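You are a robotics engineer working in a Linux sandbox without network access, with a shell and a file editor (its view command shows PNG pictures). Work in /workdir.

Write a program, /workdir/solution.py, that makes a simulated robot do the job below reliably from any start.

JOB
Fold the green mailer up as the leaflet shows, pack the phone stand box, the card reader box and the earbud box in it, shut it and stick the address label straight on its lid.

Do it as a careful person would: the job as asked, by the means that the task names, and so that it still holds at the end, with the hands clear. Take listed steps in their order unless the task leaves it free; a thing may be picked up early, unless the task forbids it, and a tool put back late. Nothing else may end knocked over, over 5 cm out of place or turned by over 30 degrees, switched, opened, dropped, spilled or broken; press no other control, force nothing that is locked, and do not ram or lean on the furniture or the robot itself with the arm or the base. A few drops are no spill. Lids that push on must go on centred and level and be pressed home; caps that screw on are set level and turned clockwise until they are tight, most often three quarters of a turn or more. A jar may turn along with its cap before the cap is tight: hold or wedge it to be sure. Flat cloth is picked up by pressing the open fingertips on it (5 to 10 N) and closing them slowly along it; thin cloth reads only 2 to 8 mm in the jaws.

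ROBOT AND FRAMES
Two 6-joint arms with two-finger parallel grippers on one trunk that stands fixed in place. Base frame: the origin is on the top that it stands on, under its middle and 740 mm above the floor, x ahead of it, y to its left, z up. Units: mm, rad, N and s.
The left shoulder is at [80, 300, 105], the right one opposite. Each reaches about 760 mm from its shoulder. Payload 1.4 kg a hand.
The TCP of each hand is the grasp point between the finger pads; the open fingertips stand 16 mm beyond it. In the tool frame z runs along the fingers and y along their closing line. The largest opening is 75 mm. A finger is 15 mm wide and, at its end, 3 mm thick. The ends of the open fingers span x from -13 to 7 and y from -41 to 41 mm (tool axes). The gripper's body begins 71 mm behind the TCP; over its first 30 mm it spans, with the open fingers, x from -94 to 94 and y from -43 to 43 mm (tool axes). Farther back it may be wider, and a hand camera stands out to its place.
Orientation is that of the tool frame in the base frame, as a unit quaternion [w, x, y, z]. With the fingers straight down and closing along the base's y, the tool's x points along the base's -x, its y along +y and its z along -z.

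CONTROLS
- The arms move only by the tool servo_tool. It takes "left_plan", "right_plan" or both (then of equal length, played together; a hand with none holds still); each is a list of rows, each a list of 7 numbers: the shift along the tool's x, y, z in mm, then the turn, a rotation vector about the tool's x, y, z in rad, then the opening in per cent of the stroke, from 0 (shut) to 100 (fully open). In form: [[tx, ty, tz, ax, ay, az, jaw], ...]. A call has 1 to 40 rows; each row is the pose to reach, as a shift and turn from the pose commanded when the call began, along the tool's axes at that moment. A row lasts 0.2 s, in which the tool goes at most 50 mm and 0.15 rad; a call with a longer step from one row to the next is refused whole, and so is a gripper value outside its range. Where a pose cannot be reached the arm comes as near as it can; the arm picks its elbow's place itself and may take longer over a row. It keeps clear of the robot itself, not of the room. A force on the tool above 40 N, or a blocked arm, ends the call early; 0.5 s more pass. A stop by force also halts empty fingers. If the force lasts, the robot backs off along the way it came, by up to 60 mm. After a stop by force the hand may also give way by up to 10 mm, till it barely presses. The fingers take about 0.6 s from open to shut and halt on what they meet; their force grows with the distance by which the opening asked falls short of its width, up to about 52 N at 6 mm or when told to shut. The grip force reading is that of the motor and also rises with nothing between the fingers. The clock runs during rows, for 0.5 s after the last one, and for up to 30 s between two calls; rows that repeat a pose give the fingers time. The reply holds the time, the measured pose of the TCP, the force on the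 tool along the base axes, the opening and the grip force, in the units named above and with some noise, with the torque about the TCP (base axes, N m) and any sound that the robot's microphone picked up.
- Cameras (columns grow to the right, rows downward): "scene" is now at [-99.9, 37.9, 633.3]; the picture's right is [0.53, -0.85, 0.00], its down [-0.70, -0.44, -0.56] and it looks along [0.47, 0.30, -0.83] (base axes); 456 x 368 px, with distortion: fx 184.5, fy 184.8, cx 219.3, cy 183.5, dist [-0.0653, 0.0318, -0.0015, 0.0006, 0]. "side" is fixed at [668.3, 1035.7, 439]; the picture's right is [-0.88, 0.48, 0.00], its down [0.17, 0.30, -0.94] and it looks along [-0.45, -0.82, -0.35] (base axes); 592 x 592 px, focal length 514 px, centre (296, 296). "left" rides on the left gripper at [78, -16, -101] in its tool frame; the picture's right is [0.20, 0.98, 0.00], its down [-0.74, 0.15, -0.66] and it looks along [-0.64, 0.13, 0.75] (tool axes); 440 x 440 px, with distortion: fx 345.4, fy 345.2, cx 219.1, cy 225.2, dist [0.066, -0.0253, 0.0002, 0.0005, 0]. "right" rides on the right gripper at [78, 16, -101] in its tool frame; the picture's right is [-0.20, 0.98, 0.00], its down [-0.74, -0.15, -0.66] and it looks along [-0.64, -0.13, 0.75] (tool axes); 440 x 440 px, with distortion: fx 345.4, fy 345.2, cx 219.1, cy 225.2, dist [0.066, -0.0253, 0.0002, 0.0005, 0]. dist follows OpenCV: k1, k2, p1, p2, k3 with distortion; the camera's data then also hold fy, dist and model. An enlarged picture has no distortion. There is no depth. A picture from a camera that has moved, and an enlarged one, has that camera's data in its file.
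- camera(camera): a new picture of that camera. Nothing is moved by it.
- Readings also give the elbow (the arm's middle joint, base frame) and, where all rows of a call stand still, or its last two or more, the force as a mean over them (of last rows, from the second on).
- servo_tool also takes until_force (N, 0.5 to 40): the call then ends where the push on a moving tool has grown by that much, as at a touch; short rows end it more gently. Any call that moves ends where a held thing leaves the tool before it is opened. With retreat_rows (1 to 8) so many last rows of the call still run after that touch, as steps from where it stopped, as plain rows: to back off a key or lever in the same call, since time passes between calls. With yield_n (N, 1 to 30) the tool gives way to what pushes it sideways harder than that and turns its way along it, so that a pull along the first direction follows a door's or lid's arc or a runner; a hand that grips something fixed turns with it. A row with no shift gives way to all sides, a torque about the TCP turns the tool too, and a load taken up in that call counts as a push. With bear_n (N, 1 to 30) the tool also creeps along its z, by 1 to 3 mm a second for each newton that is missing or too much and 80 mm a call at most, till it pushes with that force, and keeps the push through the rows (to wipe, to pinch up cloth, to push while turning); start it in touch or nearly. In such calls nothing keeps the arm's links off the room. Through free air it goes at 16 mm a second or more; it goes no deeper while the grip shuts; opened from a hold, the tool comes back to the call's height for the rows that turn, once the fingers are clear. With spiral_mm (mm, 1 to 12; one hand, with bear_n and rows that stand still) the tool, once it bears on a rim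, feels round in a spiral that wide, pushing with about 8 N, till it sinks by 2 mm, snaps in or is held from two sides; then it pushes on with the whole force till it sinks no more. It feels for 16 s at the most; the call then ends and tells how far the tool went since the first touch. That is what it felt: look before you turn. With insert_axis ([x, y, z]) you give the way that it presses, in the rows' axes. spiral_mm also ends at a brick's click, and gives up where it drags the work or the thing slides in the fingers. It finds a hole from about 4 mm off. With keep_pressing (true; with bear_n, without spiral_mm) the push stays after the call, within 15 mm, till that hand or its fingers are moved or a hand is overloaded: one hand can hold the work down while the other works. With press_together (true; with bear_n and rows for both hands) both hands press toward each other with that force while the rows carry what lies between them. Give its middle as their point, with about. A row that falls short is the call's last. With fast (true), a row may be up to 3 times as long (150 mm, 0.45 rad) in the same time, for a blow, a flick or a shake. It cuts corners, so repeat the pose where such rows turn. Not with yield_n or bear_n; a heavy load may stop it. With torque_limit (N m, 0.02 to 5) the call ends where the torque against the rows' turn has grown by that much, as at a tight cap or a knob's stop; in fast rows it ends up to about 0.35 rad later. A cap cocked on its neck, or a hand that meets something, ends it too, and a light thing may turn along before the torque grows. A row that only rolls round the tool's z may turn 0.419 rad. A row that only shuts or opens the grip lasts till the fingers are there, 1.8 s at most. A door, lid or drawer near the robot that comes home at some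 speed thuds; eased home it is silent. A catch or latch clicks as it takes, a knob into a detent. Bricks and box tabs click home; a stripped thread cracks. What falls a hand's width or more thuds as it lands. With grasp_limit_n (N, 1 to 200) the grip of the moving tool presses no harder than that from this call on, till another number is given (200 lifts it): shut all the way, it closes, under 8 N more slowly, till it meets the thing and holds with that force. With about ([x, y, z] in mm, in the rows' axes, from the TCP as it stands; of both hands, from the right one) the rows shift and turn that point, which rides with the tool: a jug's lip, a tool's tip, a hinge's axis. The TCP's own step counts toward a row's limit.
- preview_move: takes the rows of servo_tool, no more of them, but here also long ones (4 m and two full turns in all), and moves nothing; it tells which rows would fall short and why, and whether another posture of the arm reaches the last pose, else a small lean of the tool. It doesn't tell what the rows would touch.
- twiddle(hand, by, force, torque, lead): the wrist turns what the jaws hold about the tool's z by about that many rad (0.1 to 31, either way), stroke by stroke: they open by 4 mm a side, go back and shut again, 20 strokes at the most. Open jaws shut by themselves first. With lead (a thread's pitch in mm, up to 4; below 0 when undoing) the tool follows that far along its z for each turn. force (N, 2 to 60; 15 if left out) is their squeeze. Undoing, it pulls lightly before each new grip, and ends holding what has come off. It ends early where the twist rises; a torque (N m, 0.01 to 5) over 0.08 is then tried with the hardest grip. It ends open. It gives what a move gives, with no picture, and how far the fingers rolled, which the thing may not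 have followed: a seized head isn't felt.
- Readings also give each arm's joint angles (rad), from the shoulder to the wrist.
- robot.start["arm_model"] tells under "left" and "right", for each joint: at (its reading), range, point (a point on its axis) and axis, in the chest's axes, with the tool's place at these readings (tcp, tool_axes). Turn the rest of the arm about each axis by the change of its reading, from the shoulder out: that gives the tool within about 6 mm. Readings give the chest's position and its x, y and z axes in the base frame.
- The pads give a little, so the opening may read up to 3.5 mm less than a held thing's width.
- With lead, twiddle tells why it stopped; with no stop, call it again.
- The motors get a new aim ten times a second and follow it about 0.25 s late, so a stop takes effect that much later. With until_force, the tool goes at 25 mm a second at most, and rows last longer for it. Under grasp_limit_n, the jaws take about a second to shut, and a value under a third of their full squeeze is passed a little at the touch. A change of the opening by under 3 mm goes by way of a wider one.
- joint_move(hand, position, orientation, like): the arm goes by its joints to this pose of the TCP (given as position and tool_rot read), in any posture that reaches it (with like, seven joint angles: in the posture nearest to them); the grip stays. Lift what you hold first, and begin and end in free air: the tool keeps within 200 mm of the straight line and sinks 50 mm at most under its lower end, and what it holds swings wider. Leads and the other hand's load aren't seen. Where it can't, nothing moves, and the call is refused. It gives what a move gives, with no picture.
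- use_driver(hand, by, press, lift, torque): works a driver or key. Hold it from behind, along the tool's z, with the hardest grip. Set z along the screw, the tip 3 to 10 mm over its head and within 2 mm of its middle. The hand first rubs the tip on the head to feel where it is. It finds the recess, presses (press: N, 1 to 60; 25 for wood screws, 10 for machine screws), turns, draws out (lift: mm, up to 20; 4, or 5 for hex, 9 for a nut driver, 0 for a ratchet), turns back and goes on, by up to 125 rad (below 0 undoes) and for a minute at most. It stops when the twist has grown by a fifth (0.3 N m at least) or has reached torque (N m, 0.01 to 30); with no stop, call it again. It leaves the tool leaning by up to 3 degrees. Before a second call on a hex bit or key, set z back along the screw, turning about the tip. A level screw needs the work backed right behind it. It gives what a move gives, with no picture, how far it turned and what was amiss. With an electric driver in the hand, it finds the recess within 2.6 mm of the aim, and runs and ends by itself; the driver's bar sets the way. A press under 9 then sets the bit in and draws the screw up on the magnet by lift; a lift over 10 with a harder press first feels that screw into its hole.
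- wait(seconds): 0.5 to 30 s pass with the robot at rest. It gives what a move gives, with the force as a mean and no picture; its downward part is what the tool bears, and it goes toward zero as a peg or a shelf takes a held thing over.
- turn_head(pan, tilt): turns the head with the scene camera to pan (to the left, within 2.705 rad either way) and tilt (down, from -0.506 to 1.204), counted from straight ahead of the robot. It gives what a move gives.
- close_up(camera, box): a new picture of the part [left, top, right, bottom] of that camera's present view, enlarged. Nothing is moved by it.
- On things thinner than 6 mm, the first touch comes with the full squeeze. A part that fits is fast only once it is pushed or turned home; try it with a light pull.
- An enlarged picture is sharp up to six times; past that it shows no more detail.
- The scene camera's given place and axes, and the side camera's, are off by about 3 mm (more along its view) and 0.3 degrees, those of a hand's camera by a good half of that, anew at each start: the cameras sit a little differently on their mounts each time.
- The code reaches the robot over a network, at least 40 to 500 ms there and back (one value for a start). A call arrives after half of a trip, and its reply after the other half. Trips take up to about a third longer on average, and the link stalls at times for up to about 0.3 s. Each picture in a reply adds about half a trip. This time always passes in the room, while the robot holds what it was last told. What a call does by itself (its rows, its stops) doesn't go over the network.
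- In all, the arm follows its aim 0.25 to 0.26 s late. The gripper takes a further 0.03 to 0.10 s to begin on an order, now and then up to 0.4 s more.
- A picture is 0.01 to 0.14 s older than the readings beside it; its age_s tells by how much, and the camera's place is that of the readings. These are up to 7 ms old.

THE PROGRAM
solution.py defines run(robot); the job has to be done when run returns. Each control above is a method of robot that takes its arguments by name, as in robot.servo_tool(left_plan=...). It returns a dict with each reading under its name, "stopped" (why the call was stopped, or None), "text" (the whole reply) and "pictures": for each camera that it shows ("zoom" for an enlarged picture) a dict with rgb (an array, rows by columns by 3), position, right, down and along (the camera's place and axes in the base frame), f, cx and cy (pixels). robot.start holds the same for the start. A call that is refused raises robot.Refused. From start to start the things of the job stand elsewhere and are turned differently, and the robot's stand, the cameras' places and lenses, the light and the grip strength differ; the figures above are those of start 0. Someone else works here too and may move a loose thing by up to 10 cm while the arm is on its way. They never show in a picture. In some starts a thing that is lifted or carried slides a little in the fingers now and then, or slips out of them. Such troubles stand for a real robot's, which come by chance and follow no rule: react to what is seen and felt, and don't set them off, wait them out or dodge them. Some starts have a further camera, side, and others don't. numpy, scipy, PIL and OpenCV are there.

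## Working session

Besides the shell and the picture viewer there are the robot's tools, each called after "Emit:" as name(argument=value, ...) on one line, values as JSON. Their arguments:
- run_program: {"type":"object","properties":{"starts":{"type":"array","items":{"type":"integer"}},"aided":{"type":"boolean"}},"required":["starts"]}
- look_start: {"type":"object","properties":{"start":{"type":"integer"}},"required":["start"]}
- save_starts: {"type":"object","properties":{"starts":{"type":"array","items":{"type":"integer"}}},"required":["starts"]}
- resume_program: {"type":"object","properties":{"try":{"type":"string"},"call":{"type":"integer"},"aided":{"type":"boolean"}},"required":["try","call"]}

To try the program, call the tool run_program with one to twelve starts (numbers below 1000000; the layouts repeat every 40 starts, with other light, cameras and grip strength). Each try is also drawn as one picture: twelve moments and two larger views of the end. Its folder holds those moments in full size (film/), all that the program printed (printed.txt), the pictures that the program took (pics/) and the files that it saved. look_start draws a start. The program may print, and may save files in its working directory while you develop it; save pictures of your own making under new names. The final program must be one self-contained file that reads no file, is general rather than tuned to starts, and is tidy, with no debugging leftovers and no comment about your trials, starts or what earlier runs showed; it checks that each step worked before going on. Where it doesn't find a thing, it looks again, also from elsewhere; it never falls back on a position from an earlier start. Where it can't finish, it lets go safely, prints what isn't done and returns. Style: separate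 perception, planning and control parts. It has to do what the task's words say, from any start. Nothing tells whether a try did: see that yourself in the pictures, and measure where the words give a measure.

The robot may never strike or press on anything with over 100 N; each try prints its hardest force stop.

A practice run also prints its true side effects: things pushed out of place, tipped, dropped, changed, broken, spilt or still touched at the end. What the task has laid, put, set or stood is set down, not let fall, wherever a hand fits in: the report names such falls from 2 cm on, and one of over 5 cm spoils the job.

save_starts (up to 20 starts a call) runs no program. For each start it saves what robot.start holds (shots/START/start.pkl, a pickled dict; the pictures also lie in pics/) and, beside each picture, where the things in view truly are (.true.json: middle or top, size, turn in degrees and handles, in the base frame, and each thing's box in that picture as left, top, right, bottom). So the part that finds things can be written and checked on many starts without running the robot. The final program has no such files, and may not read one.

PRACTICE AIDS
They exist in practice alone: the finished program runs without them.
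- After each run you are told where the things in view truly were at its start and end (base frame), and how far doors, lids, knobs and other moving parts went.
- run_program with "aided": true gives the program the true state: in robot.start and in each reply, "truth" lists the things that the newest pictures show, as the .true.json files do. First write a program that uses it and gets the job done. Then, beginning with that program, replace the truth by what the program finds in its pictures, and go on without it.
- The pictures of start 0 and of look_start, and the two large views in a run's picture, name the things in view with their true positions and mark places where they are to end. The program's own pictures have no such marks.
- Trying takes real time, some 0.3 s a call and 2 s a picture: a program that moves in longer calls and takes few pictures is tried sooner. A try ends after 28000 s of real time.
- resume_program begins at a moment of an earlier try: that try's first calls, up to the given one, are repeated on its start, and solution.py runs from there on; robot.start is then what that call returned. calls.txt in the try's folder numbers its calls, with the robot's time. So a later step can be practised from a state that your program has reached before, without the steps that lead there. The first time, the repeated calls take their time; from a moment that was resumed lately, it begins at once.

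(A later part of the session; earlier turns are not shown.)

```bash
cd /workdir; python3 - <<'E'
import pickle,json,glob,numpy as np
for s in range(40):
    d=pickle.load(open(f'shots/{s}/start.pkl','rb'))
    T={}
    for f in glob.glob(f'shots/{s}/pics/*.true.json'):
        for t in json.load(open(f))['things']: T[t['name']]=t
    m=T['green mailer']; fw=T.get('green mailer front wall'); bw=T.get('green mailer back wall')
    v=np.array(fw['pivot'])-np.array(bw['pivot']) if fw and bw else [0,0,0]
    def f(n):
        t=T.get(n)
        return '-' if t is None else '%4d %4d y%3d'%(t['centre'][0],t['centre'][1],t['yaw'])
    print(s,'side' in d['pictures'],'M',f('green mailer'),m['size'],'front %.0f'%np.degrees(np.arctan2(v[1],v[0])),'| P',f('phone stand box'),'| C',f('card reader box'),'| E',f('earbud box'),'| L',f('address label'),T['address label']['size'],T['address label']['centre'][2], [T[n]['size'] for n in ['phone stand box','card reader box','earbud box']] if s<3 else '',len(T))
E
```

```text
0 True M  305  333 y 73 [206.0, 123.0, 3.0] front -17 | P  251  -45 y 80 | C  118   27 y 21 | E  341  -77 y153 | L  181  617 y 76 [100.0, 92.0, 0.0] 75.0 [[100.0, 45.0, 17.0], [70.0, 40.0, 17.0], [55.0, 55.0, 20.0]] 16
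1 True M  309  278 y 90 [206.0, 123.0, 3.0] front 0 | P  315 -124 y-80 | C  234  -48 y-116 | E  400  -55 y 57 | L   56  488 y 68 [100.0, 92.0, 0.0] 75.0 [[100.0, 45.0, 17.0], [70.0, 40.0, 17.0], [55.0, 55.0, 20.0]] 16
2 True M  241  241 y 75 [206.0, 123.0, 3.0] front -15 | P  167 -166 y-65 | C  320 -130 y-102 | E  287  -17 y-89 | L   13  563 y 64 [100.0, 92.0, 0.0] 75.0 [[100.0, 45.0, 17.0], [70.0, 40.0, 17.0], [55.0, 55.0, 20.0]] 16
3 True M  253  188 y123 [206.0, 123.0, 3.0] front 34 | P  238 -327 y  1 | C   -1 -174 y-95 | E  331 -199 y 29 | L  187  533 y 89 [100.0, 92.0, 0.0] 75.0  16
4 True M  297 -255 y111 [206.0, 123.0, 3.0] front 21 | P  -14 -482 y-131 | C  118 -570 y-115 | E  243 -567 y 79 | L  275  111 y 90 [100.0, 92.0, 0.0] 75.0  16
5 True M  282  471 y-156 [206.0, 123.0, 3.0] front 114 | P  558  586 y-174 | C  555  390 y166 | E  426  660 y-167 | L  180  -21 y-126 [100.0, 92.0, 0.0] 75.0  16
6 True M  267 -222 y 96 [206.0, 123.0, 3.0] front 6 | P  264 -729 y-156 | C  191 -574 y 16 | E   30 -548 y-98 | L  233  142 y 92 [100.0, 92.0, 0.0] 75.0  16
7 True M  290  284 y 83 [206.0, 123.0, 3.0] front -7 | P   95   67 y-79 | C  305 -127 y 52 | E  403   62 y-65 | L  109  530 y 93 [100.0, 92.0, 0.0] 75.0  16
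8 True M  255  320 y 97 [206.0, 123.0, 3.0] front 7 | P  244 -102 y-62 | C  127   15 y-16 | E  312 -212 y 75 | L  156  555 y 72 [100.0, 92.0, 0.0] 75.0  16
9 True M  296  206 y 77 [206.0, 123.0, 3.0] front -13 | P  236  -88 y-79 | C  102   -4 y 67 | E  354 -126 y-66 | L   48  491 y 83 [100.0, 92.0, 0.0] 75.0  16
10 True M  303  222 y 93 [206.0, 123.0, 3.0] front 3 | P  159 -189 y-172 | C  127   -7 y 39 | E  330  -92 y 11 | L  128  480 y 68 [100.0, 92.0, 0.0] 75.0  16
11 True M  234  389 y-129 [206.0, 123.0, 3.0] front 141 | P  599  532 y148 | C  515  500 y119 | E  552  684 y-57 | L  151   89 y-165 [100.0, 92.0, 0.0] 75.0  16
12 True M  353  361 y101 [206.0, 123.0, 3.0] front 11 | P  327 -240 y175 | C  211   15 y 15 | E  311 -109 y-171 | L  212  585 y 66 [100.0, 92.0, 0.0] 75.0  16
13 True M  246  441 y-121 [206.0, 123.0, 3.0] front 149 | P  572  385 y-22 | C  541  518 y-108 | E  430  710 y-148 | L  141   28 y-102 [100.0, 92.0, 0.0] 75.0  16
14 True M  310  352 y 82 [206.0, 123.0, 3.0] front -8 | P  138   40 y-26 | C  227 -151 y-23 | E  324 -108 y 40 | L  183  612 y 94 [100.0, 92.0, 0.0] 75.0  16
15 True M  266  156 y122 [206.0, 123.0, 3.0] front 32 | P  136 -205 y164 | C  224 -114 y-157 | E  295 -224 y-138 | L  308  531 y 56 [100.0, 92.0, 0.0] 75.0  16
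16 True M  243  332 y-138 [206.0, 123.0, 3.0] front 132 | P  584  635 y 91 | C  532  450 y 71 | E  460  531 y114 | L  145  -31 y-174 [100.0, 92.0, 0.0] 75.0  16
17 True M  338  324 y 81 [206.0, 123.0, 3.0] front -9 | P  173  -45 y180 | C  260 -180 y 54 | E  357   -9 y-100 | L  109  602 y114 [100.0, 92.0, 0.0] 75.0  16
18 True M  271  169 y103 [206.0, 123.0, 3.0] front 13 | P  226 -181 y-142 | C  108 -107 y-79 | E  344 -295 y-116 | L  263  490 y 51 [100.0, 92.0, 0.0] 75.0  16
19 True M  265  278 y 56 [206.0, 123.0, 3.0] front -34 | P  124  -19 y-31 | C  339   24 y-150 | E  204 -138 y -5 | L  259  563 y 53 [100.0, 92.0, 0.0] 75.0  16
20 True M  345  276 y 98 [206.0, 123.0, 3.0] front 7 | P   88   71 y -2 | C  178 -119 y-92 | E  323  -83 y-106 | L  105  597 y 52 [100.0, 92.0, 0.0] 75.0  16
21 True M  240  190 y 65 [206.0, 123.0, 3.0] front -25 | P  224  -82 y-151 | C  344  -87 y114 | E   24 -104 y-20 | L  137  562 y 63 [100.0, 92.0, 0.0] 75.0  16
22 True M  253  215 y 64 [206.0, 123.0, 3.0] front -26 | P  353  -51 y 75 | C  119  -59 y 28 | E  301 -240 y 61 | L  156  536 y 57 [100.0, 92.0, 0.0] 75.0  16
23 True M  259   95 y 86 [206.0, 123.0, 3.0] front 0 | P  284 -264 y 64 | C    3 -109 y 95 | E  328 -152 y-24 | L  266  519 y106 [100.0, 92.0, 0.0] 75.0  16
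24 True M  240  168 y104 [206.0, 123.0, 3.0] front 14 | P  167 -195 y  4 | C   37 -104 y-95 | E  349 -216 y-43 | L  193  537 y 92 [100.0, 92.0, 0.0] 75.0  16
25 True M  312  292 y 55 [206.0, 123.0, 3.0] front -35 | P  265  -29 y-42 | C   85   73 y162 | E  311 -148 y-135 | L  118  618 y120 [100.0, 92.0, 0.0] 75.0  16
26 True M  184   98 y 23 [206.0, 123.0, 3.0] front 0 | P   98  631 y-19 | C  274  535 y 73 | E   37  487 y-164 | L  204 -135 y-90 [100.0, 92.0, 0.0] 75.0  16
27 True M  268  213 y 70 [206.0, 123.0, 3.0] front -20 | P  322  -82 y-126 | C  148  -71 y100 | E   67 -124 y 49 | L  140  504 y 89 [100.0, 92.0, 0.0] 75.0  16
28 True M  315  200 y 65 [206.0, 123.0, 3.0] front -25 | P  294 -110 y-137 | C  166  -85 y 65 | E  104    8 y-59 | L  205  549 y 90 [100.0, 92.0, 0.0] 75.0  16
29 True M  404  251 y 94 [206.0, 123.0, 3.0] front 4 | P  209  -96 y 16 | C  177   -4 y 34 | E  428 -186 y 81 | L  308  577 y 98 [100.0, 92.0, 0.0] 75.0  16
30 True M  259  227 y102 [206.0, 123.0, 3.0] front 12 | P  158 -229 y 93 | C   60 -160 y-119 | E  145  -20 y-34 | L   61  491 y 93 [100.0, 92.0, 0.0] 75.0  16
31 True M  241  208 y 95 [206.0, 123.0, 3.0] front 5 | P  337 -200 y 77 | C   85  -82 y-69 | E  219 -109 y-165 | L   60  512 y 98 [100.0, 92.0, 0.0] 75.0  16
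32 True M  247  314 y 70 [206.0, 123.0, 3.0] front -19 | P  313   -5 y 24 | C  186  -51 y 86 | E  289 -126 y 99 | L   90  629 y125 [100.0, 92.0, 0.0] 75.0  16
33 True M  245  333 y-139 [206.0, 123.0, 3.0] front 131 | P  538  578 y-144 | C  556  397 y 56 | E  437  607 y 20 | L  147   31 y-140 [100.0, 92.0, 0.0] 75.0  16
34 True M  226  116 y 46 [206.0, 123.0, 3.0] front -44 | P  339  541 y 75 | C  165  510 y120 | E   27  577 y-49 | L  284 -154 y-72 [100.0, 92.0, 0.0] 75.0  16
35 True M  248   81 y 57 [206.0, 123.0, 3.0] front -33 | P  168 -230 y-74 | C   38 -140 y-57 | E  263 -190 y-147 | L  158  526 y 94 [100.0, 92.0, 0.0] 75.0  16
36 True M  226 -217 y 59 [206.0, 123.0, 3.0] front -31 | P  157 -642 y-11 | C  137 -504 y-81 | E  262 -607 y-102 | L  192  110 y106 [100.0, 92.0, 0.0] 75.0  16
37 True M  291  368 y-172 [206.0, 123.0, 3.0] front 98 | P  598  494 y138 | C  332  592 y-121 | E  425  631 y-31 | L  141   -1 y-108 [100.0, 92.0, 0.0] 75.0  16
38 True M  316 -243 y 57 [206.0, 123.0, 3.0] front -32 | P  452 -537 y 52 | C  133 -519 y-14 | E  285 -597 y 28 | L  174   32 y 56 [100.0, 92.0, 0.0] 75.0  16
39 True M  142   87 y-99 [206.0, 123.0, 3.0] front 0 | P  166  422 y-155 | C  295  466 y153 | E  117  549 y 94 | L  235 -136 y-119 [100.0, 92.0, 0.0] 75.0  16
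```

```bash
cd /workdir; cat > solution.py <<'E'
import numpy as np, cv2
def save(n,p): cv2.imwrite(n+'.png', p['rgb'][:,:,::-1])
def run(robot):
    print([m for m in dir(robot) if not m.startswith('_')])
    r=robot.close_up(camera='side', box=[380,175,590,385]); print(r['text']); print({k:(v if k!='rgb' else v.shape) for k,v in r['pictures']['zoom'].items()})
    r=robot.close_up(camera='side', box=[390,180,490,280])
    r=robot.close_up(camera='side', box=[480,195,590,305])
    r=robot.close_up(camera='side', box=[380,240,480,340])
    r=robot.close_up(camera='side', box=[460,270,560,370])
    r=robot.close_up(camera='side', box=[200,300,440,480])
    r=robot.close_up(camera='side', box=[400,350,560,480])
    r=robot.turn_head(pan=1.7,tilt=1.1); print(r['text'], r['pictures'].keys())
    r=robot.close_up(camera='scene', box=[100,80,356,288])
    print(robot.start['truth'])
E
```

```text
(no output)
```

Emit:
run_program(starts=[0], aided=true)

```text
start 0: the program ran to its end; ended at 6 s after 9 calls; force stops 0; side effects: none; picture: runs/004_start0/film.png
truly, at the start (base frame, mm): green mailer middle [305.0, 333.0, 2.0], turned 73.0 degrees; phone stand box middle [251.0, -45.0, 9.0], turned 80.0 degrees; green mailer inside top [301.0, 335.0, 3.0], turned 73.0 degrees; card reader box middle [118.0, 27.0, 9.0], turned 21.0 degrees; earbud box middle [341.0, -77.0, 10.0], turned 153.0 degrees; address label middle [181.0, 617.0, 75.0], turned 76.0 degrees; green mailer front wall middle [394.0, 306.0, 2.0], turned to 0.0 degrees (shut 90.0, open 0.0); green mailer left front ear middle [356.0, 184.0, 2.0], turned to -0.0 degrees (shut 90.0, open 0.0); green mailer right front ear middle [431.0, 428.0, 2.0], turned to -0.0 degrees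 (shut 90.0, open 0.0); green mailer left outer wall middle [265.0, 203.0, 2.0], turned to 0.0 degrees (shut 90.0, open 0.0); green mailer right outer wall middle [345.0, 463.0, 2.0], turned to 0.0 degrees (shut 90.0, open 0.0); green mailer left wall top middle [254.0, 169.0, 2.0], turned to 0.0 degrees (shut 90.0, open 0.0); green mailer back wall middle [215.0, 361.0, 2.0], turned to -0.0 degrees (shut 90.0, open 0.0); green mailer right wall top middle [355.0, 498.0, 2.0], turned to 0.0 degrees (shut 90.0, open 0.0); green mailer left inner wall middle [244.0, 135.0, 2.0], turned to 0.0 degrees (shut 90.0, open 0.0); green mailer left back ear middle [179.0, 239.0, 2.0], turned to 0.0 degrees (shut 90.0, open 0.0)
truly, at the end (base frame, mm): green mailer middle [305.0, 333.0, 2.0], turned 73.0 degrees; phone stand box middle [251.0, -45.0, 9.0], turned 80.0 degrees; green mailer inside top [301.0, 335.0, 3.0], turned 73.0 degrees; card reader box middle [118.0, 27.0, 9.0], turned 21.0 degrees; earbud box middle [341.0, -77.0, 10.0], turned 153.0 degrees; address label middle [181.0, 617.0, 75.0], turned 76.0 degrees; green mailer front wall middle [394.0, 306.0, 2.0], turned to 0.0 degrees (shut 90.0, open 0.0); green mailer left front ear middle [356.0, 184.0, 2.0], turned to -0.0 degrees (shut 90.0, open 0.0); green mailer right front ear middle [431.0, 428.0, 2.0], turned to -0.0 degrees (shut 90.0, open 0.0); green mailer left outer wall middle [265.0, 203.0, 2.0], turned to 0.0 degrees (shut 90.0, open 0.0); green mailer right outer wall middle [345.0, 463.0, 2.0], turned to 0.0 degrees (shut 90.0, open 0.0); green mailer left wall top middle [254.0, 169.0, 2.0], turned to 0.0 degrees (shut 90.0, open 0.0); green mailer back wall middle [215.0, 361.0, 2.0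], turned to -0.0 degrees (shut 90.0, open 0.0); green mailer right wall top middle [355.0, 498.0, 2.0], turned to 0.0 degrees (shut 90.0, open 0.0); green mailer left inner wall middle [244.0, 135.0, 2.0], turned to 0.0 degrees (shut 90.0, open 0.0); green mailer left back ear middle [179.0, 239.0, 2.0], turned to 0.0 degrees (shut 90.0, open 0.0)
truly, parts that move: green mailer front wall turns from 90 (shut) to 0 (open) degrees: 0 at the start, 0 to 0 on the way, 0 at the end; green mailer left front ear turns from 90 (shut) to 0 (open) degrees: -0 at the start, -0 to -0 on the way, -0 at the end; green mailer right front ear turns from 90 (shut) to 0 (open) degrees: -0 at the start, -0 to -0 on the way, -0 at the end; green mailer left outer wall turns from 90 (shut) to 0 (open) degrees: 0 at the start, 0 to 0 on the way, 0 at the end; green mailer right outer wall turns from 90 (shut) to 0 (open) degrees: 0 at the start, 0 to 0 on the way, 0 at the end; green mailer left wall top turns from 90 (shut) to 0 (open) degrees: 0 at the start, 0 to 0 on the way, 0 at the end; green mailer back wall turns from 90 (shut) to 0 (open) degrees: -0 at the start, -0 to -0 on the way, -0 at the end; green mailer right wall top turns from 90 (shut) to 0 (open) degrees: 0 at the start, 0 to 0 on the way, 0 at the end
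ame': 'green mailer inside', 'top': [301.0, 335.0, 3.0], 'size': [162.0, 96.0], 'yaw': 73.0}, {'name': 'card reader box', 'centre': [118.0, 27.0, 9.0], 'size': [70.0, 40.0, 17.0], 'yaw': 21.0, 'tilt': 0, 'foot_top_z': [0.0, 17.0]}, {'name': 'earbud box', 'centre': [341.0, -77.0, 10.0], 'size': [55.0, 55.0, 20.0], 'yaw': 153.0, 'tilt': 0, 'foot_top_z': [0.0, 20.0]}, {'name': 'address label', 'centre': [181.0, 617.0, 75.0], 'size': [100.0, 92.0, 0.0], 'yaw': 76.0, 'tilt': 0, 'foot_top_z': [74.0, 76.0]}, {'name': 'green mailer front wall', 'centre': [394.0, 306.0, 2.0], 'moves': 'turns', 'axis': [-0.29, -0.96, 0.0], 'pivot': [363.0, 315.0, 2.0], 'now': 0.0, 'shut_open': [90.0, 0.0]}, {'name': 'green mailer left front ear', 'centre': [356.0, 184.0, 2.0], 'handles': [[346.0, 164.0, 2.0]], 'moves': 'turns', 'axis': [-0.96, 0.29, 0.0], 'pivot': [366.0, 210.0, 2.0], 'now': -0.0, 'shut_open': [90.0, 0.0]}, {'name': 'green mailer right front ear', 'centre': [431.0, 428.0, 2.0], 'handles': [[433.0, 450.0, 2.0]], 'moves': 'turns', 'axis': [0.96, -0.29, 0.0], 'pivot': [425.0, 401.0, 2.0], 'now': -0.0, 'shut_open': [90.0, 0.0]}, {'name': 'green mailer left outer wall', 'centre': [265.0, 203.0, 2.0], 'moves': 'turns', 'axis': [-0.96, 0.29, 0.0], 'pivot': [274.0, 235.0, 2.0], 'now': 0.0, 'shut_open': [90.0, 0.0]}, {'name': 'green mailer right outer wall', 'centre': [345.0, 463.0, 2.0], 'moves': 'turns', 'axis': [0.96, -0.29, 0.0], 'pivot': [335.0, 432.0, 2.0], 'now': 0.0, 'shut_open': [90.0, 0.0]}, {'name': 'green mailer left wall top', 'centre': [254.0, 169.0, 2.0], 'moves': 'turns', 'axis': [-0.96, 0.29, 0.0], 'pivot': [255.0, 172.0, 2.0], 'now': 0.0, 'shut_open': [90.0, 0.0]}, {'name': 'green mailer back wall', 'centre': [215.0, 361.0, 2.0], 'moves': 'turns', 'axis': [0.29, 0.96, 0.0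], 'pivot': [246.0, 351.0, 2.0], 'now': -0.0, 'shut_open': [90.0, 0.0]}, {'name': 'green mailer right wall top', 'centre': [355.0, 498.0, 2.0], 'moves': 'turns', 'axis': [0.96, -0.29, 0.0], 'pivot': [354.0, 494.0, 2.0], 'now': 0.0, 'shut_open': [90.0, 0.0]}, {'name': 'green mailer left inner wall', 'centre': [244.0, 135.0, 2.0], 'handles': [[237.0, 112.0, 2.0]], 'moves': 'turns', 'axis': [-0.96, 0.29, 0.0], 'pivot': [253.0, 166.0, 2.0], 'now': 0.0, 'shut_open': [90.0, 0.0]}, {'name': 'green mailer left back ear', 'centre': [179.0, 239.0, 2.0], 'handles': [[176.0, 217.0, 2.0]], 'moves': 'turns', 'axis': [-0.96, 0.29, 0.0], 'pivot': [185.0, 266.0, 2.0], 'now': 0.0, 'shut_open': [90.0, 0.0]}]
```

```bash
cd /workdir; ls -R runs/004_start0; head -c 3000 runs/004_start0/printed.txt; cat runs/004_start0/calls.txt
```

```text
runs/004_start0:
calls.txt
film
film.png
pics
printed.txt
solution.py

runs/004_start0/film:
00_0s.png
01_0s.png
02_0s.png
03_5s.png
04_5s.png
05_5s.png
06_5s.png
07_5s.png
08_5s.png
09_6s.png
10_6s.png
11_6s.png

runs/004_start0/pics:
000_left.json
000_left.png
000_right.json
000_right.png
000_scene.json
000_scene.png
000_side.json
000_side.png
001_zoom.json
001_zoom.png
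002_zoom.json
002_zoom.png
003_zoom.json
003_zoom.png
004_zoom.json
004_zoom.png
005_zoom.json
005_zoom.png
006_zoom.json
006_zoom.png
007_zoom.json
007_zoom.png
010_zoom.json
010_zoom.png
['Refused', 'start']
2.82 times; it has an f, cx and cy of its own
{'position': array([ 668.3, 1035.7,  439. ]), 'right': array([-0.8774,  0.4797,  0.    ]), 'down': array([ 0.1662,  0.304 , -0.9381]), 'along': array([-0.45  , -0.8231, -0.3464]), 'f': 1450.0, 'cx': -236.8, 'cy': 341.1, 'age_s': 0.121, 'rgb': (592, 592, 3)}
time_s: 5.2
left_position: [399.6, 297.0, 133.4]
left_tool_rot: [0.004, -0.004, 1.0, -0.004]
left_force: [-0.3, -0.9, 0.0]
left_moment: [0.0, -0.01, -0.03]
left_gripper_width: 75.0
left_finger_force: 0.1
left_joint angles: [0.003, 0.435, 0.0, 1.26, 1.44, 1.564, 0.012]
left_elbow: [190.8, 301.1, 344.9]
right_position: [399.7, -296.1, 133.3]
right_tool_rot: [0.004, 0.003, 1.0, 0.005]
right_force: [-1.1, 0.5, -0.1]
right_moment: [-0.01, 0.03, -0.03]
right_gripper_width: 75.3
right_finger_force: 0.1
right_joint angles: [0.005, 0.436, 0.0, 1.258, 1.44, 1.56, 0.012]
right_elbow: [190.0, -298.8, 343.7]
chest position: [0.2, -0.1, 105.1]
chest axes: [[1.0, 0.0, 0.0], [0.0, 1.0, 0.0], [0.0, 0.0, 1.0]]
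head pan, tilt: [1.7, 1.1] dict_keys([])
[{'name': 'green mailer', 'centre': [305.0, 333.0, 2.0], 'size': [206.0, 123.0, 3.0], 'yaw': 73.0, 'tilt': 0, 'foot_top_z': [0.0, 3.0]}, {'name': 'phone stand box', 'centre': [251.0, -45.0, 9.0], 'size': [100.0, 45.0, 17.0], 'yaw': 80.0, 'tilt': 0, 'foot_top_z': [0.0, 17.0]}, {'name': 'green mailer inside', 'top': [301.0, 335.0, 3.0], 'size': [162.0, 96.0], 'yaw': 73.0}, {'name': 'card reader box', 'centre': [118.0, 27.0, 9.0], 'size': [70.0, 40.0, 17.0], 'yaw': 21.0, 'tilt': 0, 'foot_top_z': [0.0, 17.0]}, {'name': 'earbud box', 'centre': [341.0, -77.0, 10.0], 'size': [55.0, 55.0, 20.0], 'yaw': 153.0, 'tilt': 0, 'foot_top_z': [0.0, 20.0]}, {'name': 'address label', 'centre': [181.0, 617.0, 75.0], 'size': [100.0, 92.0, 0.0], 'yaw': 76.0, 'tilt': 0, 'foot_top_z': [74.0, 76.0]}, {'name': 'green mailer front wall', 'centre': [394.0, 306.0, 2.0], 'moves': 'turns', 'axis': [-0.29, -0.96, 0.0], 'pivot': [363.0, 315.0, 2.0], 'now': 0.0, 'shut_open': [90.0, 0.0]}, {'name': 'green mailer left front ear', 'centre': [356.0, 184.0, 2.0], 'handles': [[346.0, 164.0, 2.0]], 'moves': 'turns', 'axis': [-0.96, 0.29, 0.0], 'pivot': [366.0, 210.0, 2.0], 'now': -0.0, 'shut_open': [90.0, 0.0]}, {'name': 'green mailer right front ear', 'centre': [431.0, 428.0, 2.0], 'handles': [[433.0, 450.0, 2.0]], 'moves': 'turns', 'axis': [0.96, -0.29, 0.0], 'pivot': [425.0, 401.0, 2.0], 'now': -0.0, 'shut_open': [90.0, 0.0]}, {'name': 'green mailer left outer wall', 'centre': [265.0, 203.0, 2.0], 'moves': 'turns', 'axis': [-0.96, 0.29, 0.0], 'pivot': [274.0, 235.0, 2.0], 'now': 0.0, 'shut_open': [90.0, 0.0]}, {'name': 'green mailer right outer wall', 'centre': [345.0, 463.0, 2.0], 'moves': 'turns', 'axis': [0.96, -0.29, 0.0], 'pivot': [335.0, 432.0, 2.0], 'now': 0.0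, 'shut_open': [90.0, 0.0]}, {'name': 'green mailer left wall top', 'centre': [254.0, 169.0, 2.0], 'moves': 'turns', 'axis': [-0.96, 0.29, 0.0], 'pivot': [255.0, 172.0, 2.0]1 0.3 s close_up
2 0.7 s close_up
3 1.2 s close_up
4 1.6 s close_up
5 2.1 s close_up
6 2.5 s close_up
7 3.0 s close_up
8 5.2 s turn_head
9 5.5 s close_up
```

View /workdir/runs/004_start0/film.png

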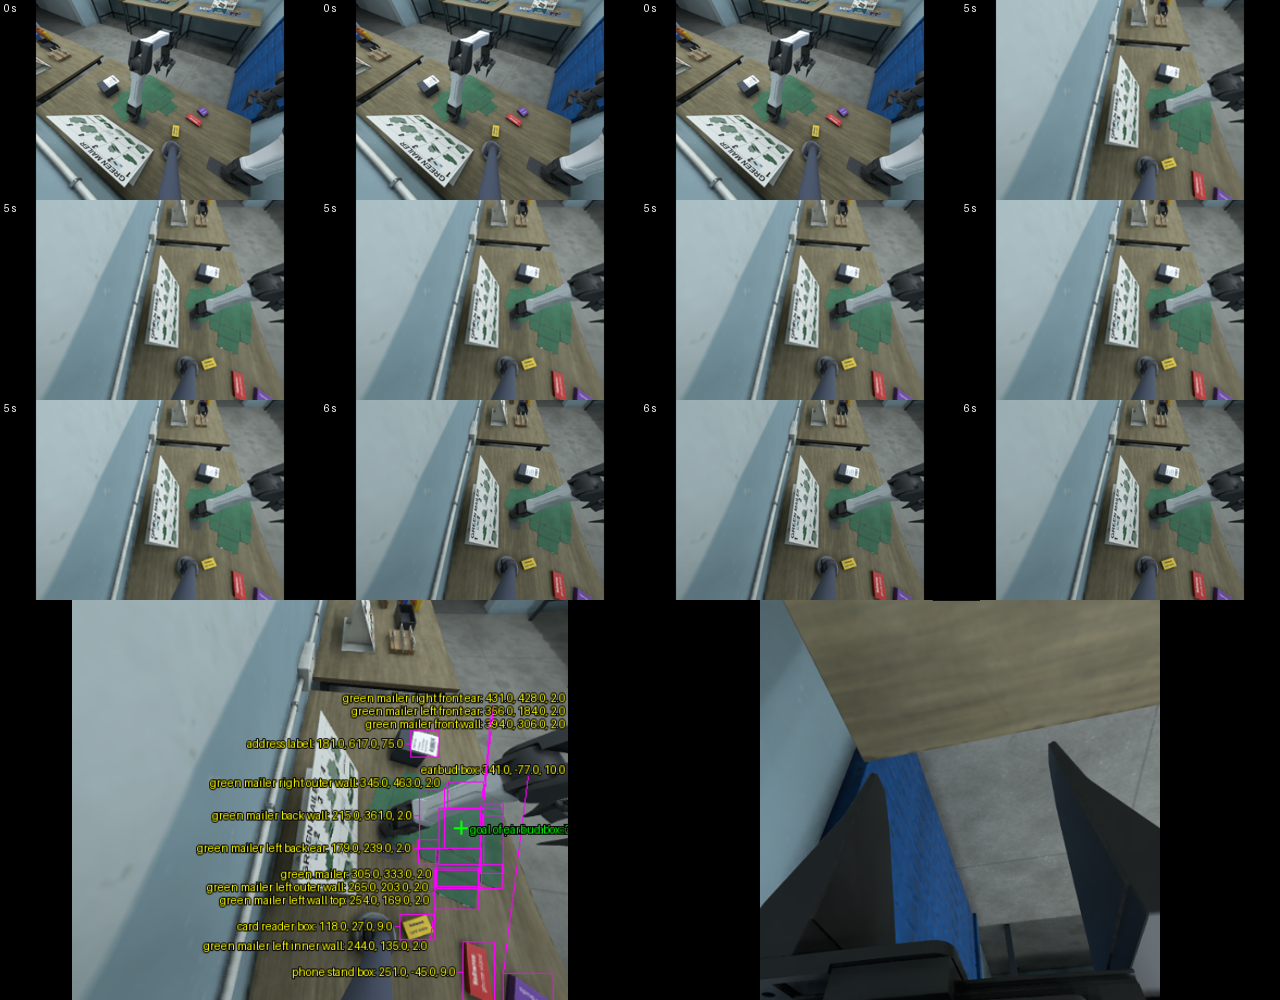

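```bash
cd /workdir; python3 - <<'E'
import cv2,numpy as np
P='runs/004_start0/pics/'
ims=[cv2.resize(cv2.imread(P+'%03d_zoom.png'%i),(592,592)) for i in [1,2,3,4,5,7]]
cv2.imwrite('m.png',np.vstack([np.hstack(ims[:3]),np.hstack(ims[3:])]))
E
```

```text
(no output)
```

View /workdir/m.png

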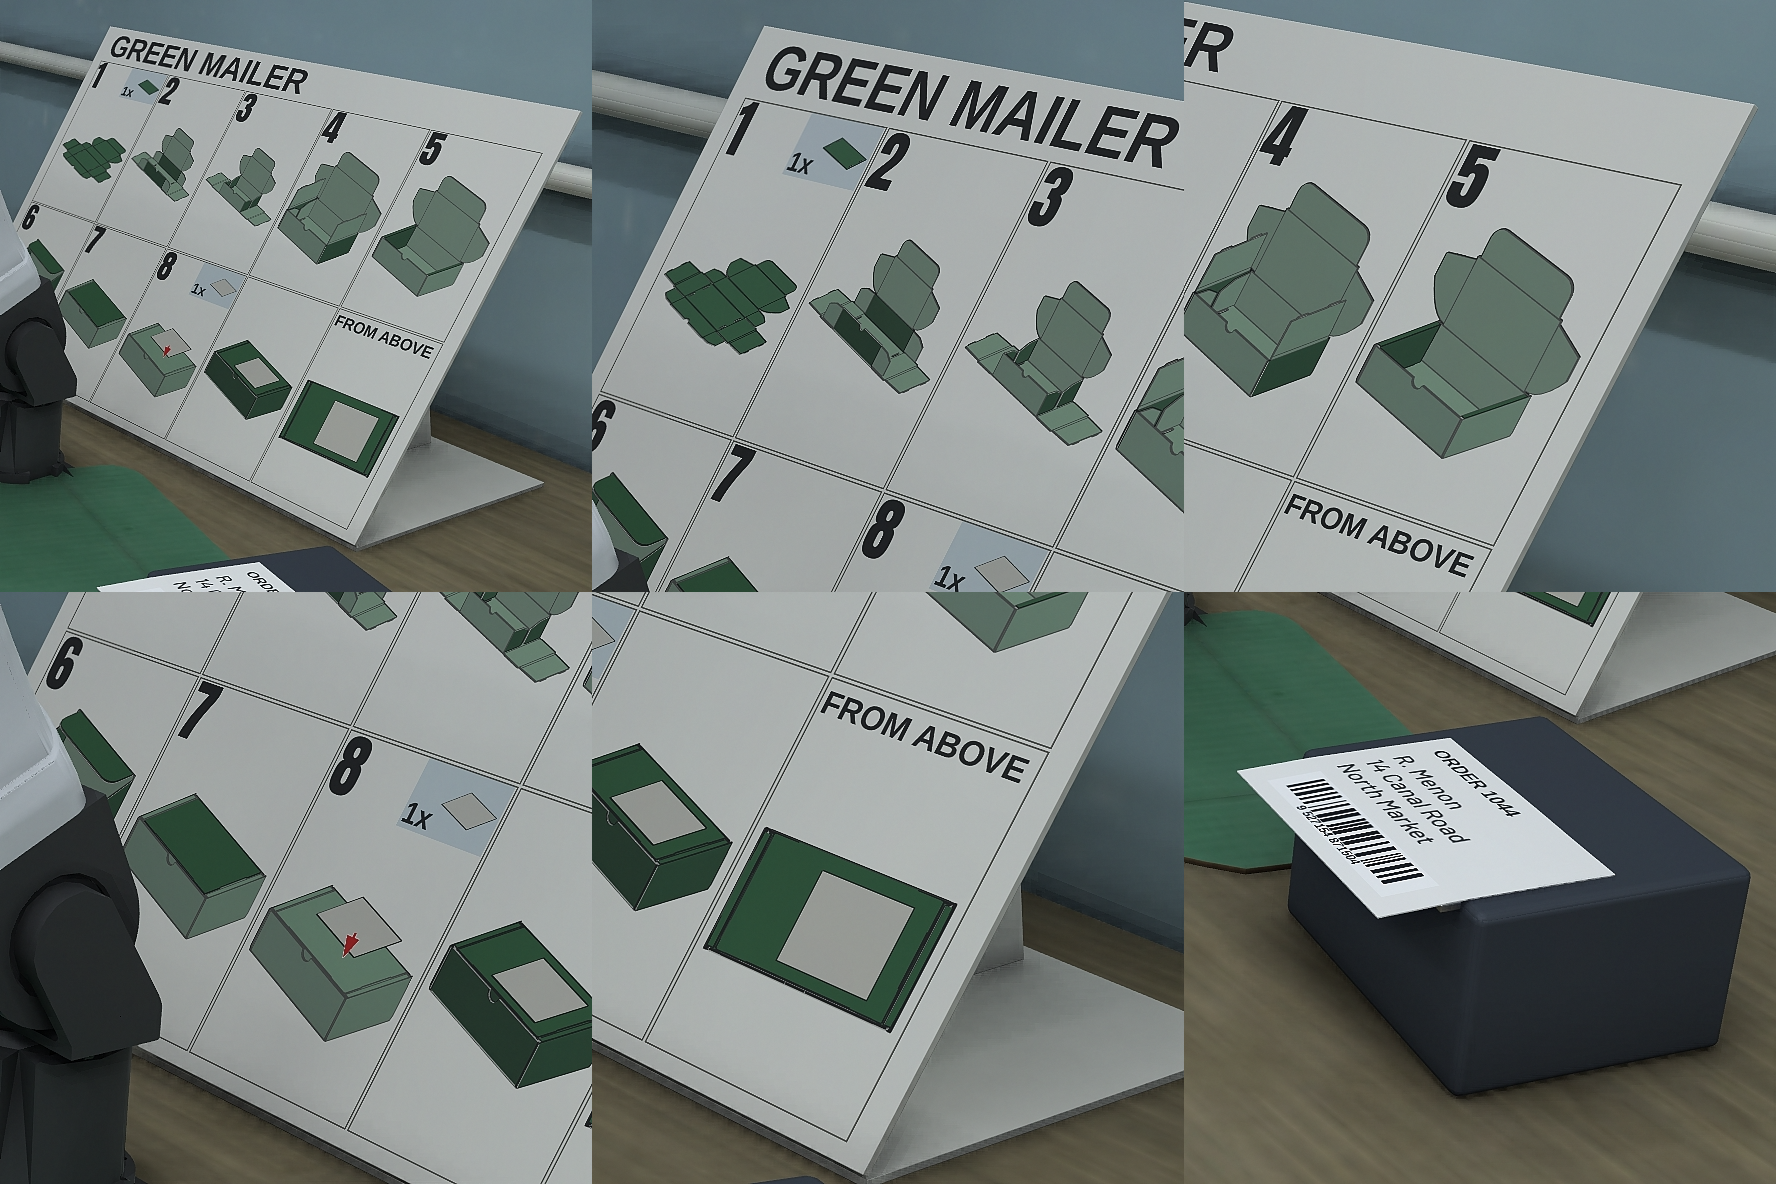

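View /workdir/runs/004_start0/pics/006_zoom.png

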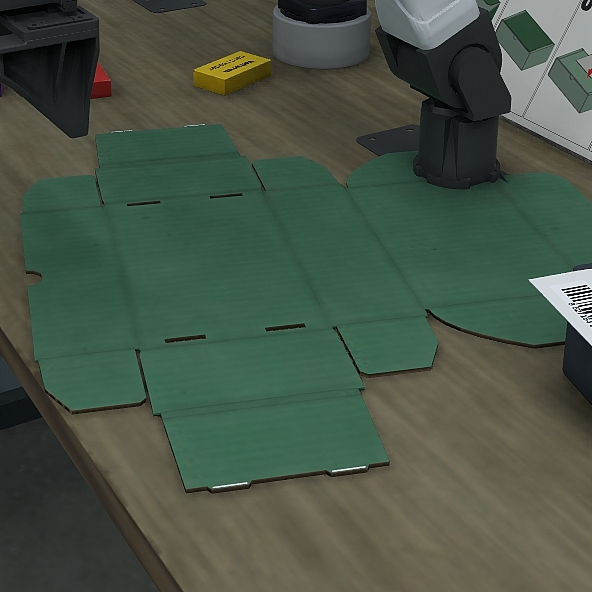

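```bash
mkdir -p /workdir/dev; cd /workdir
cat > dev/lib0.py <<'E'
import numpy as np, cv2, json, pickle
from scipy.spatial.transform import Rotation as Rot
np.set_printoptions(precision=2, suppress=True, linewidth=200)
def Tm(R,p):
    T=np.eye(4); T[:3,:3]=R; T[:3,3]=p; return T
def q2R(q): return Rot.from_quat([q[1],q[2],q[3],q[0]]).as_matrix()
def R2q(R):
    x,y,z,w=Rot.from_matrix(R).as_quat(); return [float(w),float(x),float(y),float(z)]
def rv(v): return Rot.from_rotvec(v).as_matrix()
def Rz(a): return rv([0,0,a])
DOWN=np.diag([-1.,1,-1])
def meas(r,h): return Tm(q2R(r[h+'_tool_rot']),r[h+'_position'])
E
cat > dev/e.py <<'E'
def run(robot):
    def show(r,h='left'):
        print(r['time_s'],r[h+'_position'],r[h+'_tool_rot'],r[h+'_force'],r[h+'_joint angles'],r['stopped'],list(r['pictures']))
    r=robot.preview_move(left_plan=[[0,0,50,0,0,0,100],[0,0,-300,0,0,0,100]]); print(r)
    r=robot.servo_tool(left_plan=[[0,0,30,0,0,0,100]]); print(r['text']); print(r.keys(), r['pictures'].keys())
    for d in [[0,0,30],[0,30,0],[0,-30,0],[30,0,0],[-30,0,0],[0,0,-30],[0,0,3],[0,0,3],[0,0,3],[0,0,-3],[0,0,-3],[0,0,-3],[2,0,0],[2,0,0],[2,0,0],[0,2,0],[0,2,0],[0,2,0]]:
        r=robot.servo_tool(left_plan=[d+[0,0,0,100]]); print(d,end=' '); show(r)
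    r=robot.joint_move(hand='left',position=[400,400,100],orientation=[0,0,1,0]); print(r['text'])
    robot.close_up(camera='side', box=[120,150,300,400])
    r=robot.joint_move(hand='left',position=[400,400,100],orientation=R2q(Rz(1.07)@DOWN)); show(r)
    robot.close_up(camera='side', box=[120,150,300,400])
    r=robot.joint_move(hand='left',position=[400,400,100],orientation=R2q(Rz(-0.5)@DOWN)); show(r)
    robot.close_up(camera='side', box=[120,150,300,400])
    r=robot.servo_tool(left_plan=[[0,0,0,0,0,0,0]]);show(r)
    robot.close_up(camera='side', box=[120,150,300,400])
    robot.camera(camera='left')
    r=robot.joint_move(hand='left',position=[150,-0,350],orientation=R2q(Rz(-1.5)@rv([0,-1.0,0])@DOWN)); show(r)
E
cat dev/lib0.py dev/e.py > solution.py; sed -i 's/^    r=robot.joint_move(hand=.left.,position=\[150.*$//' solution.py
```

```text
(no output)
```

Emit:
run_program(starts=[0])

```text
start 0: the program ran to its end; ended at 28 s after 29 calls; force stops 0; side effects: none; picture: runs/005_start0/film.png
truly, at the start (base frame, mm): green mailer middle [305.0, 333.0, 2.0], turned 73.0 degrees; phone stand box middle [251.0, -45.0, 9.0], turned 80.0 degrees; green mailer inside top [301.0, 335.0, 3.0], turned 73.0 degrees; card reader box middle [118.0, 27.0, 9.0], turned 21.0 degrees; earbud box middle [341.0, -77.0, 10.0], turned 153.0 degrees; address label middle [181.0, 617.0, 75.0], turned 76.0 degrees; green mailer front wall middle [394.0, 306.0, 2.0], turned to 0.0 degrees (shut 90.0, open 0.0); green mailer left front ear middle [356.0, 184.0, 2.0], turned to -0.0 degrees (shut 90.0, open 0.0); green mailer right front ear middle [431.0, 428.0, 2.0], turned to -0.0 degrees (shut 90.0, open 0.0); green mailer left outer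 wall middle [265.0, 203.0, 2.0], turned to 0.0 degrees (shut 90.0, open 0.0); green mailer right outer wall middle [345.0, 463.0, 2.0], turned to 0.0 degrees (shut 90.0, open 0.0); green mailer left wall top middle [254.0, 169.0, 2.0], turned to 0.0 degrees (shut 90.0, open 0.0); green mailer back wall middle [215.0, 361.0, 2.0], turned to -0.0 degrees (shut 90.0, open 0.0); green mailer right wall top middle [355.0, 498.0, 2.0], turned to 0.0 degrees (shut 90.0, open 0.0); green mailer left inner wall middle [244.0, 135.0, 2.0], turned to 0.0 degrees (shut 90.0, open 0.0); green mailer left back ear middle [179.0, 239.0, 2.0], turned to 0.0 degrees (shut 90.0, open 0.0)
truly, at the end (base frame, mm): green mailer middle [305.0, 333.0, 2.0], turned 73.0 degrees; phone stand box middle [251.0, -45.0, 9.0], turned 80.0 degrees; green mailer inside top [301.0, 335.0, 3.0], turned 73.0 degrees; card reader box middle [118.0, 27.0, 9.0], turned 21.0 degrees; earbud box middle [341.0, -77.0, 10.0], turned 153.0 degrees; address label middle [181.0, 617.0, 75.0], turned 76.0 degrees; green mailer right front ear middle [431.0, 428.0, 2.0], turned to -0.0 degrees (shut 90.0, open 0.0); green mailer right outer wall middle [345.0, 463.0, 2.0], turned to 0.0 degrees (shut 90.0, open 0.0); green mailer front wall middle [394.0, 306.0, 2.0], turned to 0.0 degrees (shut 90.0, open 0.0); green mailer right wall top middle [355.0, 498.0, 2.0], turned to 0.0 degrees (shut 90.0, open 0.0); green mailer right inner wall middle [365.0, 531.0, 2.0], turned to 0.0 degrees (shut 90.0, open 0.0); green mailer right back ear middle [253.0, 482.0, 2.0], turned to 0.0 degrees (shut 90.0, open 0.0); green mailer back wall middle [215.0, 361.0, 2.0], turned to -0.0 degrees (shut 90.0, open 0.0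); green mailer left front ear middle [356.0, 184.0, 2.0], turned to -0.0 degrees (shut 90.0, open 0.0); green mailer left outer wall middle [265.0, 203.0, 2.0], turned to 0.0 degrees (shut 90.0, open 0.0); green mailer right lid wing middle [160.0, 499.0, 2.0], turned to 0.0 degrees (shut 90.0, open 0.0)
truly, parts that move: green mailer front wall turns from 90 (shut) to 0 (open) degrees: 0 at the start, 0 to 0 on the way, 0 at the end; green mailer left front ear turns from 90 (shut) to 0 (open) degrees: -0 at the start, -0 to -0 on the way, -0 at the end; green mailer right front ear turns from 90 (shut) to 0 (open) degrees: -0 at the start, -0 to -0 on the way, -0 at the end; green mailer left outer wall turns from 90 (shut) to 0 (open) degrees: 0 at the start, 0 to 0 on the way, 0 at the end; green mailer right outer wall turns from 90 (shut) to 0 (open) degrees: 0 at the start, 0 to 0 on the way, 0 at the end; green mailer left wall top turns from 90 (shut) to 0 (open) degrees: 0 at the start, 0 to 0 on the way, 0 at the end; green mailer back wall turns from 90 (shut) to 0 (open) degrees: -0 at the start, -0 to -0 on the way, -0 at the end; green mailer right wall top turns from 90 (shut) to 0 (open) degrees: 0 at the start, 0 to 0 on the way, 0 at the end
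[398.8, 297.5, 95.2] [0.001, -0.001, 1.0, -0.003] [2.7, 0.1, 2.0] [0.003, 0.429, 0.0, 1.417, 1.292, 1.564, 0.005] None []
[0, 0, -3] 11.6 [400.3, 297.3, 96.3] [0.004, -0.001, 1.0, -0.003] [-4.0, -0.2, -2.7] [0.003, 0.429, 0.0, 1.412, 1.29, 1.564, 0.005] None []
[0, 0, -3] 12.6 [400.5, 297.1, 97.9] [0.005, -0.001, 1.0, -0.003] [-2.0, 0.2, -2.8] [0.005, 0.429, 0.0, 1.407, 1.295, 1.564, 0.005] None []
[0, 0, -3] 13.6 [400.8, 296.9, 101.3] [0.005, 0.0, 1.0, -0.003] [-1.3, 0.0, -3.6] [0.005, 0.429, 0.0, 1.393, 1.307, 1.564, 0.005] None []
[2, 0, 0] 14.7 [399.8, 297.1, 102.1] [0.005, -0.001, 1.0, -0.003] [7.1, 1.6, 2.2] [0.005, 0.426, 0.0, 1.395, 1.311, 1.564, 0.005] None []
[2, 0, 0] 15.7 [396.1, 297.3, 101.3] [0.002, -0.001, 1.0, -0.003] [7.2, -0.5, 1.6] [0.005, 0.417, 0.0, 1.412, 1.309, 1.564, 0.005] None []
[2, 0, 0] 16.7 [394.0, 297.1, 102.4] [0.002, -0.001, 1.0, -0.003] [7.8, 0.9, 1.3] [0.003, 0.408, 0.0, 1.421, 1.309, 1.564, 0.005] None []
[0, 2, 0] 17.7 [393.4, 298.9, 102.2] [0.001, -0.003, 1.0, -0.003] [5.6, -0.3, 0.6] [0.0, 0.408, 0.0, 1.422, 1.309, 1.564, 0.005] None []
[0, 2, 0] 18.7 [393.0, 300.8, 102.2] [0.001, -0.006, 1.0, -0.003] [7.3, -0.4, 1.8] [-0.007, 0.407, 0.0, 1.424, 1.309, 1.564, 0.005] None []
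[0, 2, 0] 19.8 [393.2, 302.5, 102.0] [0.001, -0.008, 1.0, -0.003] [5.3, -0.3, 0.9] [-0.012, 0.407, 0.0, 1.424, 1.309, 1.564, 0.005] None []
time_s: 21.0
left_position: [402.8, 398.5, 100.1]
left_tool_rot: [0.006, -0.016, 1.0, 0.002]
left_force: [-7.3, -1.2, -2.2]
left_moment: [-0.07, -0.06, 0.06]
left_gripper_width: 75.0
left_finger_force: 0.0
left_joint angles: [-0.253, 0.489, 0.0, 1.311, 1.328, 1.573, -0.22]
left_elbow: [197.3, 336.8, 337.1]
right_position: [399.8, -296.1, 133.3]
right_tool_rot: [0.004, 0.003, 1.0, 0.005]
right_force: [-0.6, -0.8, 0.2]
right_moment: [-0.02, -0.01, 0.01]
right_gripper_width: 75.3
right_finger_force: 0.0
right_joint angles: [0.005, 0.436, 0.0, 1.258, 1.44, 1.56, 0.012]
right_elbow: [190.0, -298.8, 343.7]
chest position: [0.2, -0.1, 105.1]
chest axes: [[1.0, 0.0, 0.0], [0.0, 1.0, 0.0], [0.0, 0.0, 1.0]]
head pan, tilt: [0.562, 0.977]
22.9 [396.1, 400.7, 99.0] [-0.006, -0.485, 0.875, 0.003] [6.4, 3.5, 2.3] [-0.365, 0.454, 0.0, 1.37, 1.33, 1.574, 0.646] None []
24.9 [397.5, 398.6, 98.5] [-0.004, 0.218, 0.976, -0.002] [6.6, 1.9, 1.2] [-0.208, 0.452, 0.0, 1.374, 1.323, 1.571, -0.648] None []
26.8 [398.4, 399.5, 98.3] [-0.005, 0.245, 0.969, -0.001] [-0.2, 0.0, -2.0] [-0.204, 0.452, 0.0, 1.375, 1.323, 1.573, -0.7] None []
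```

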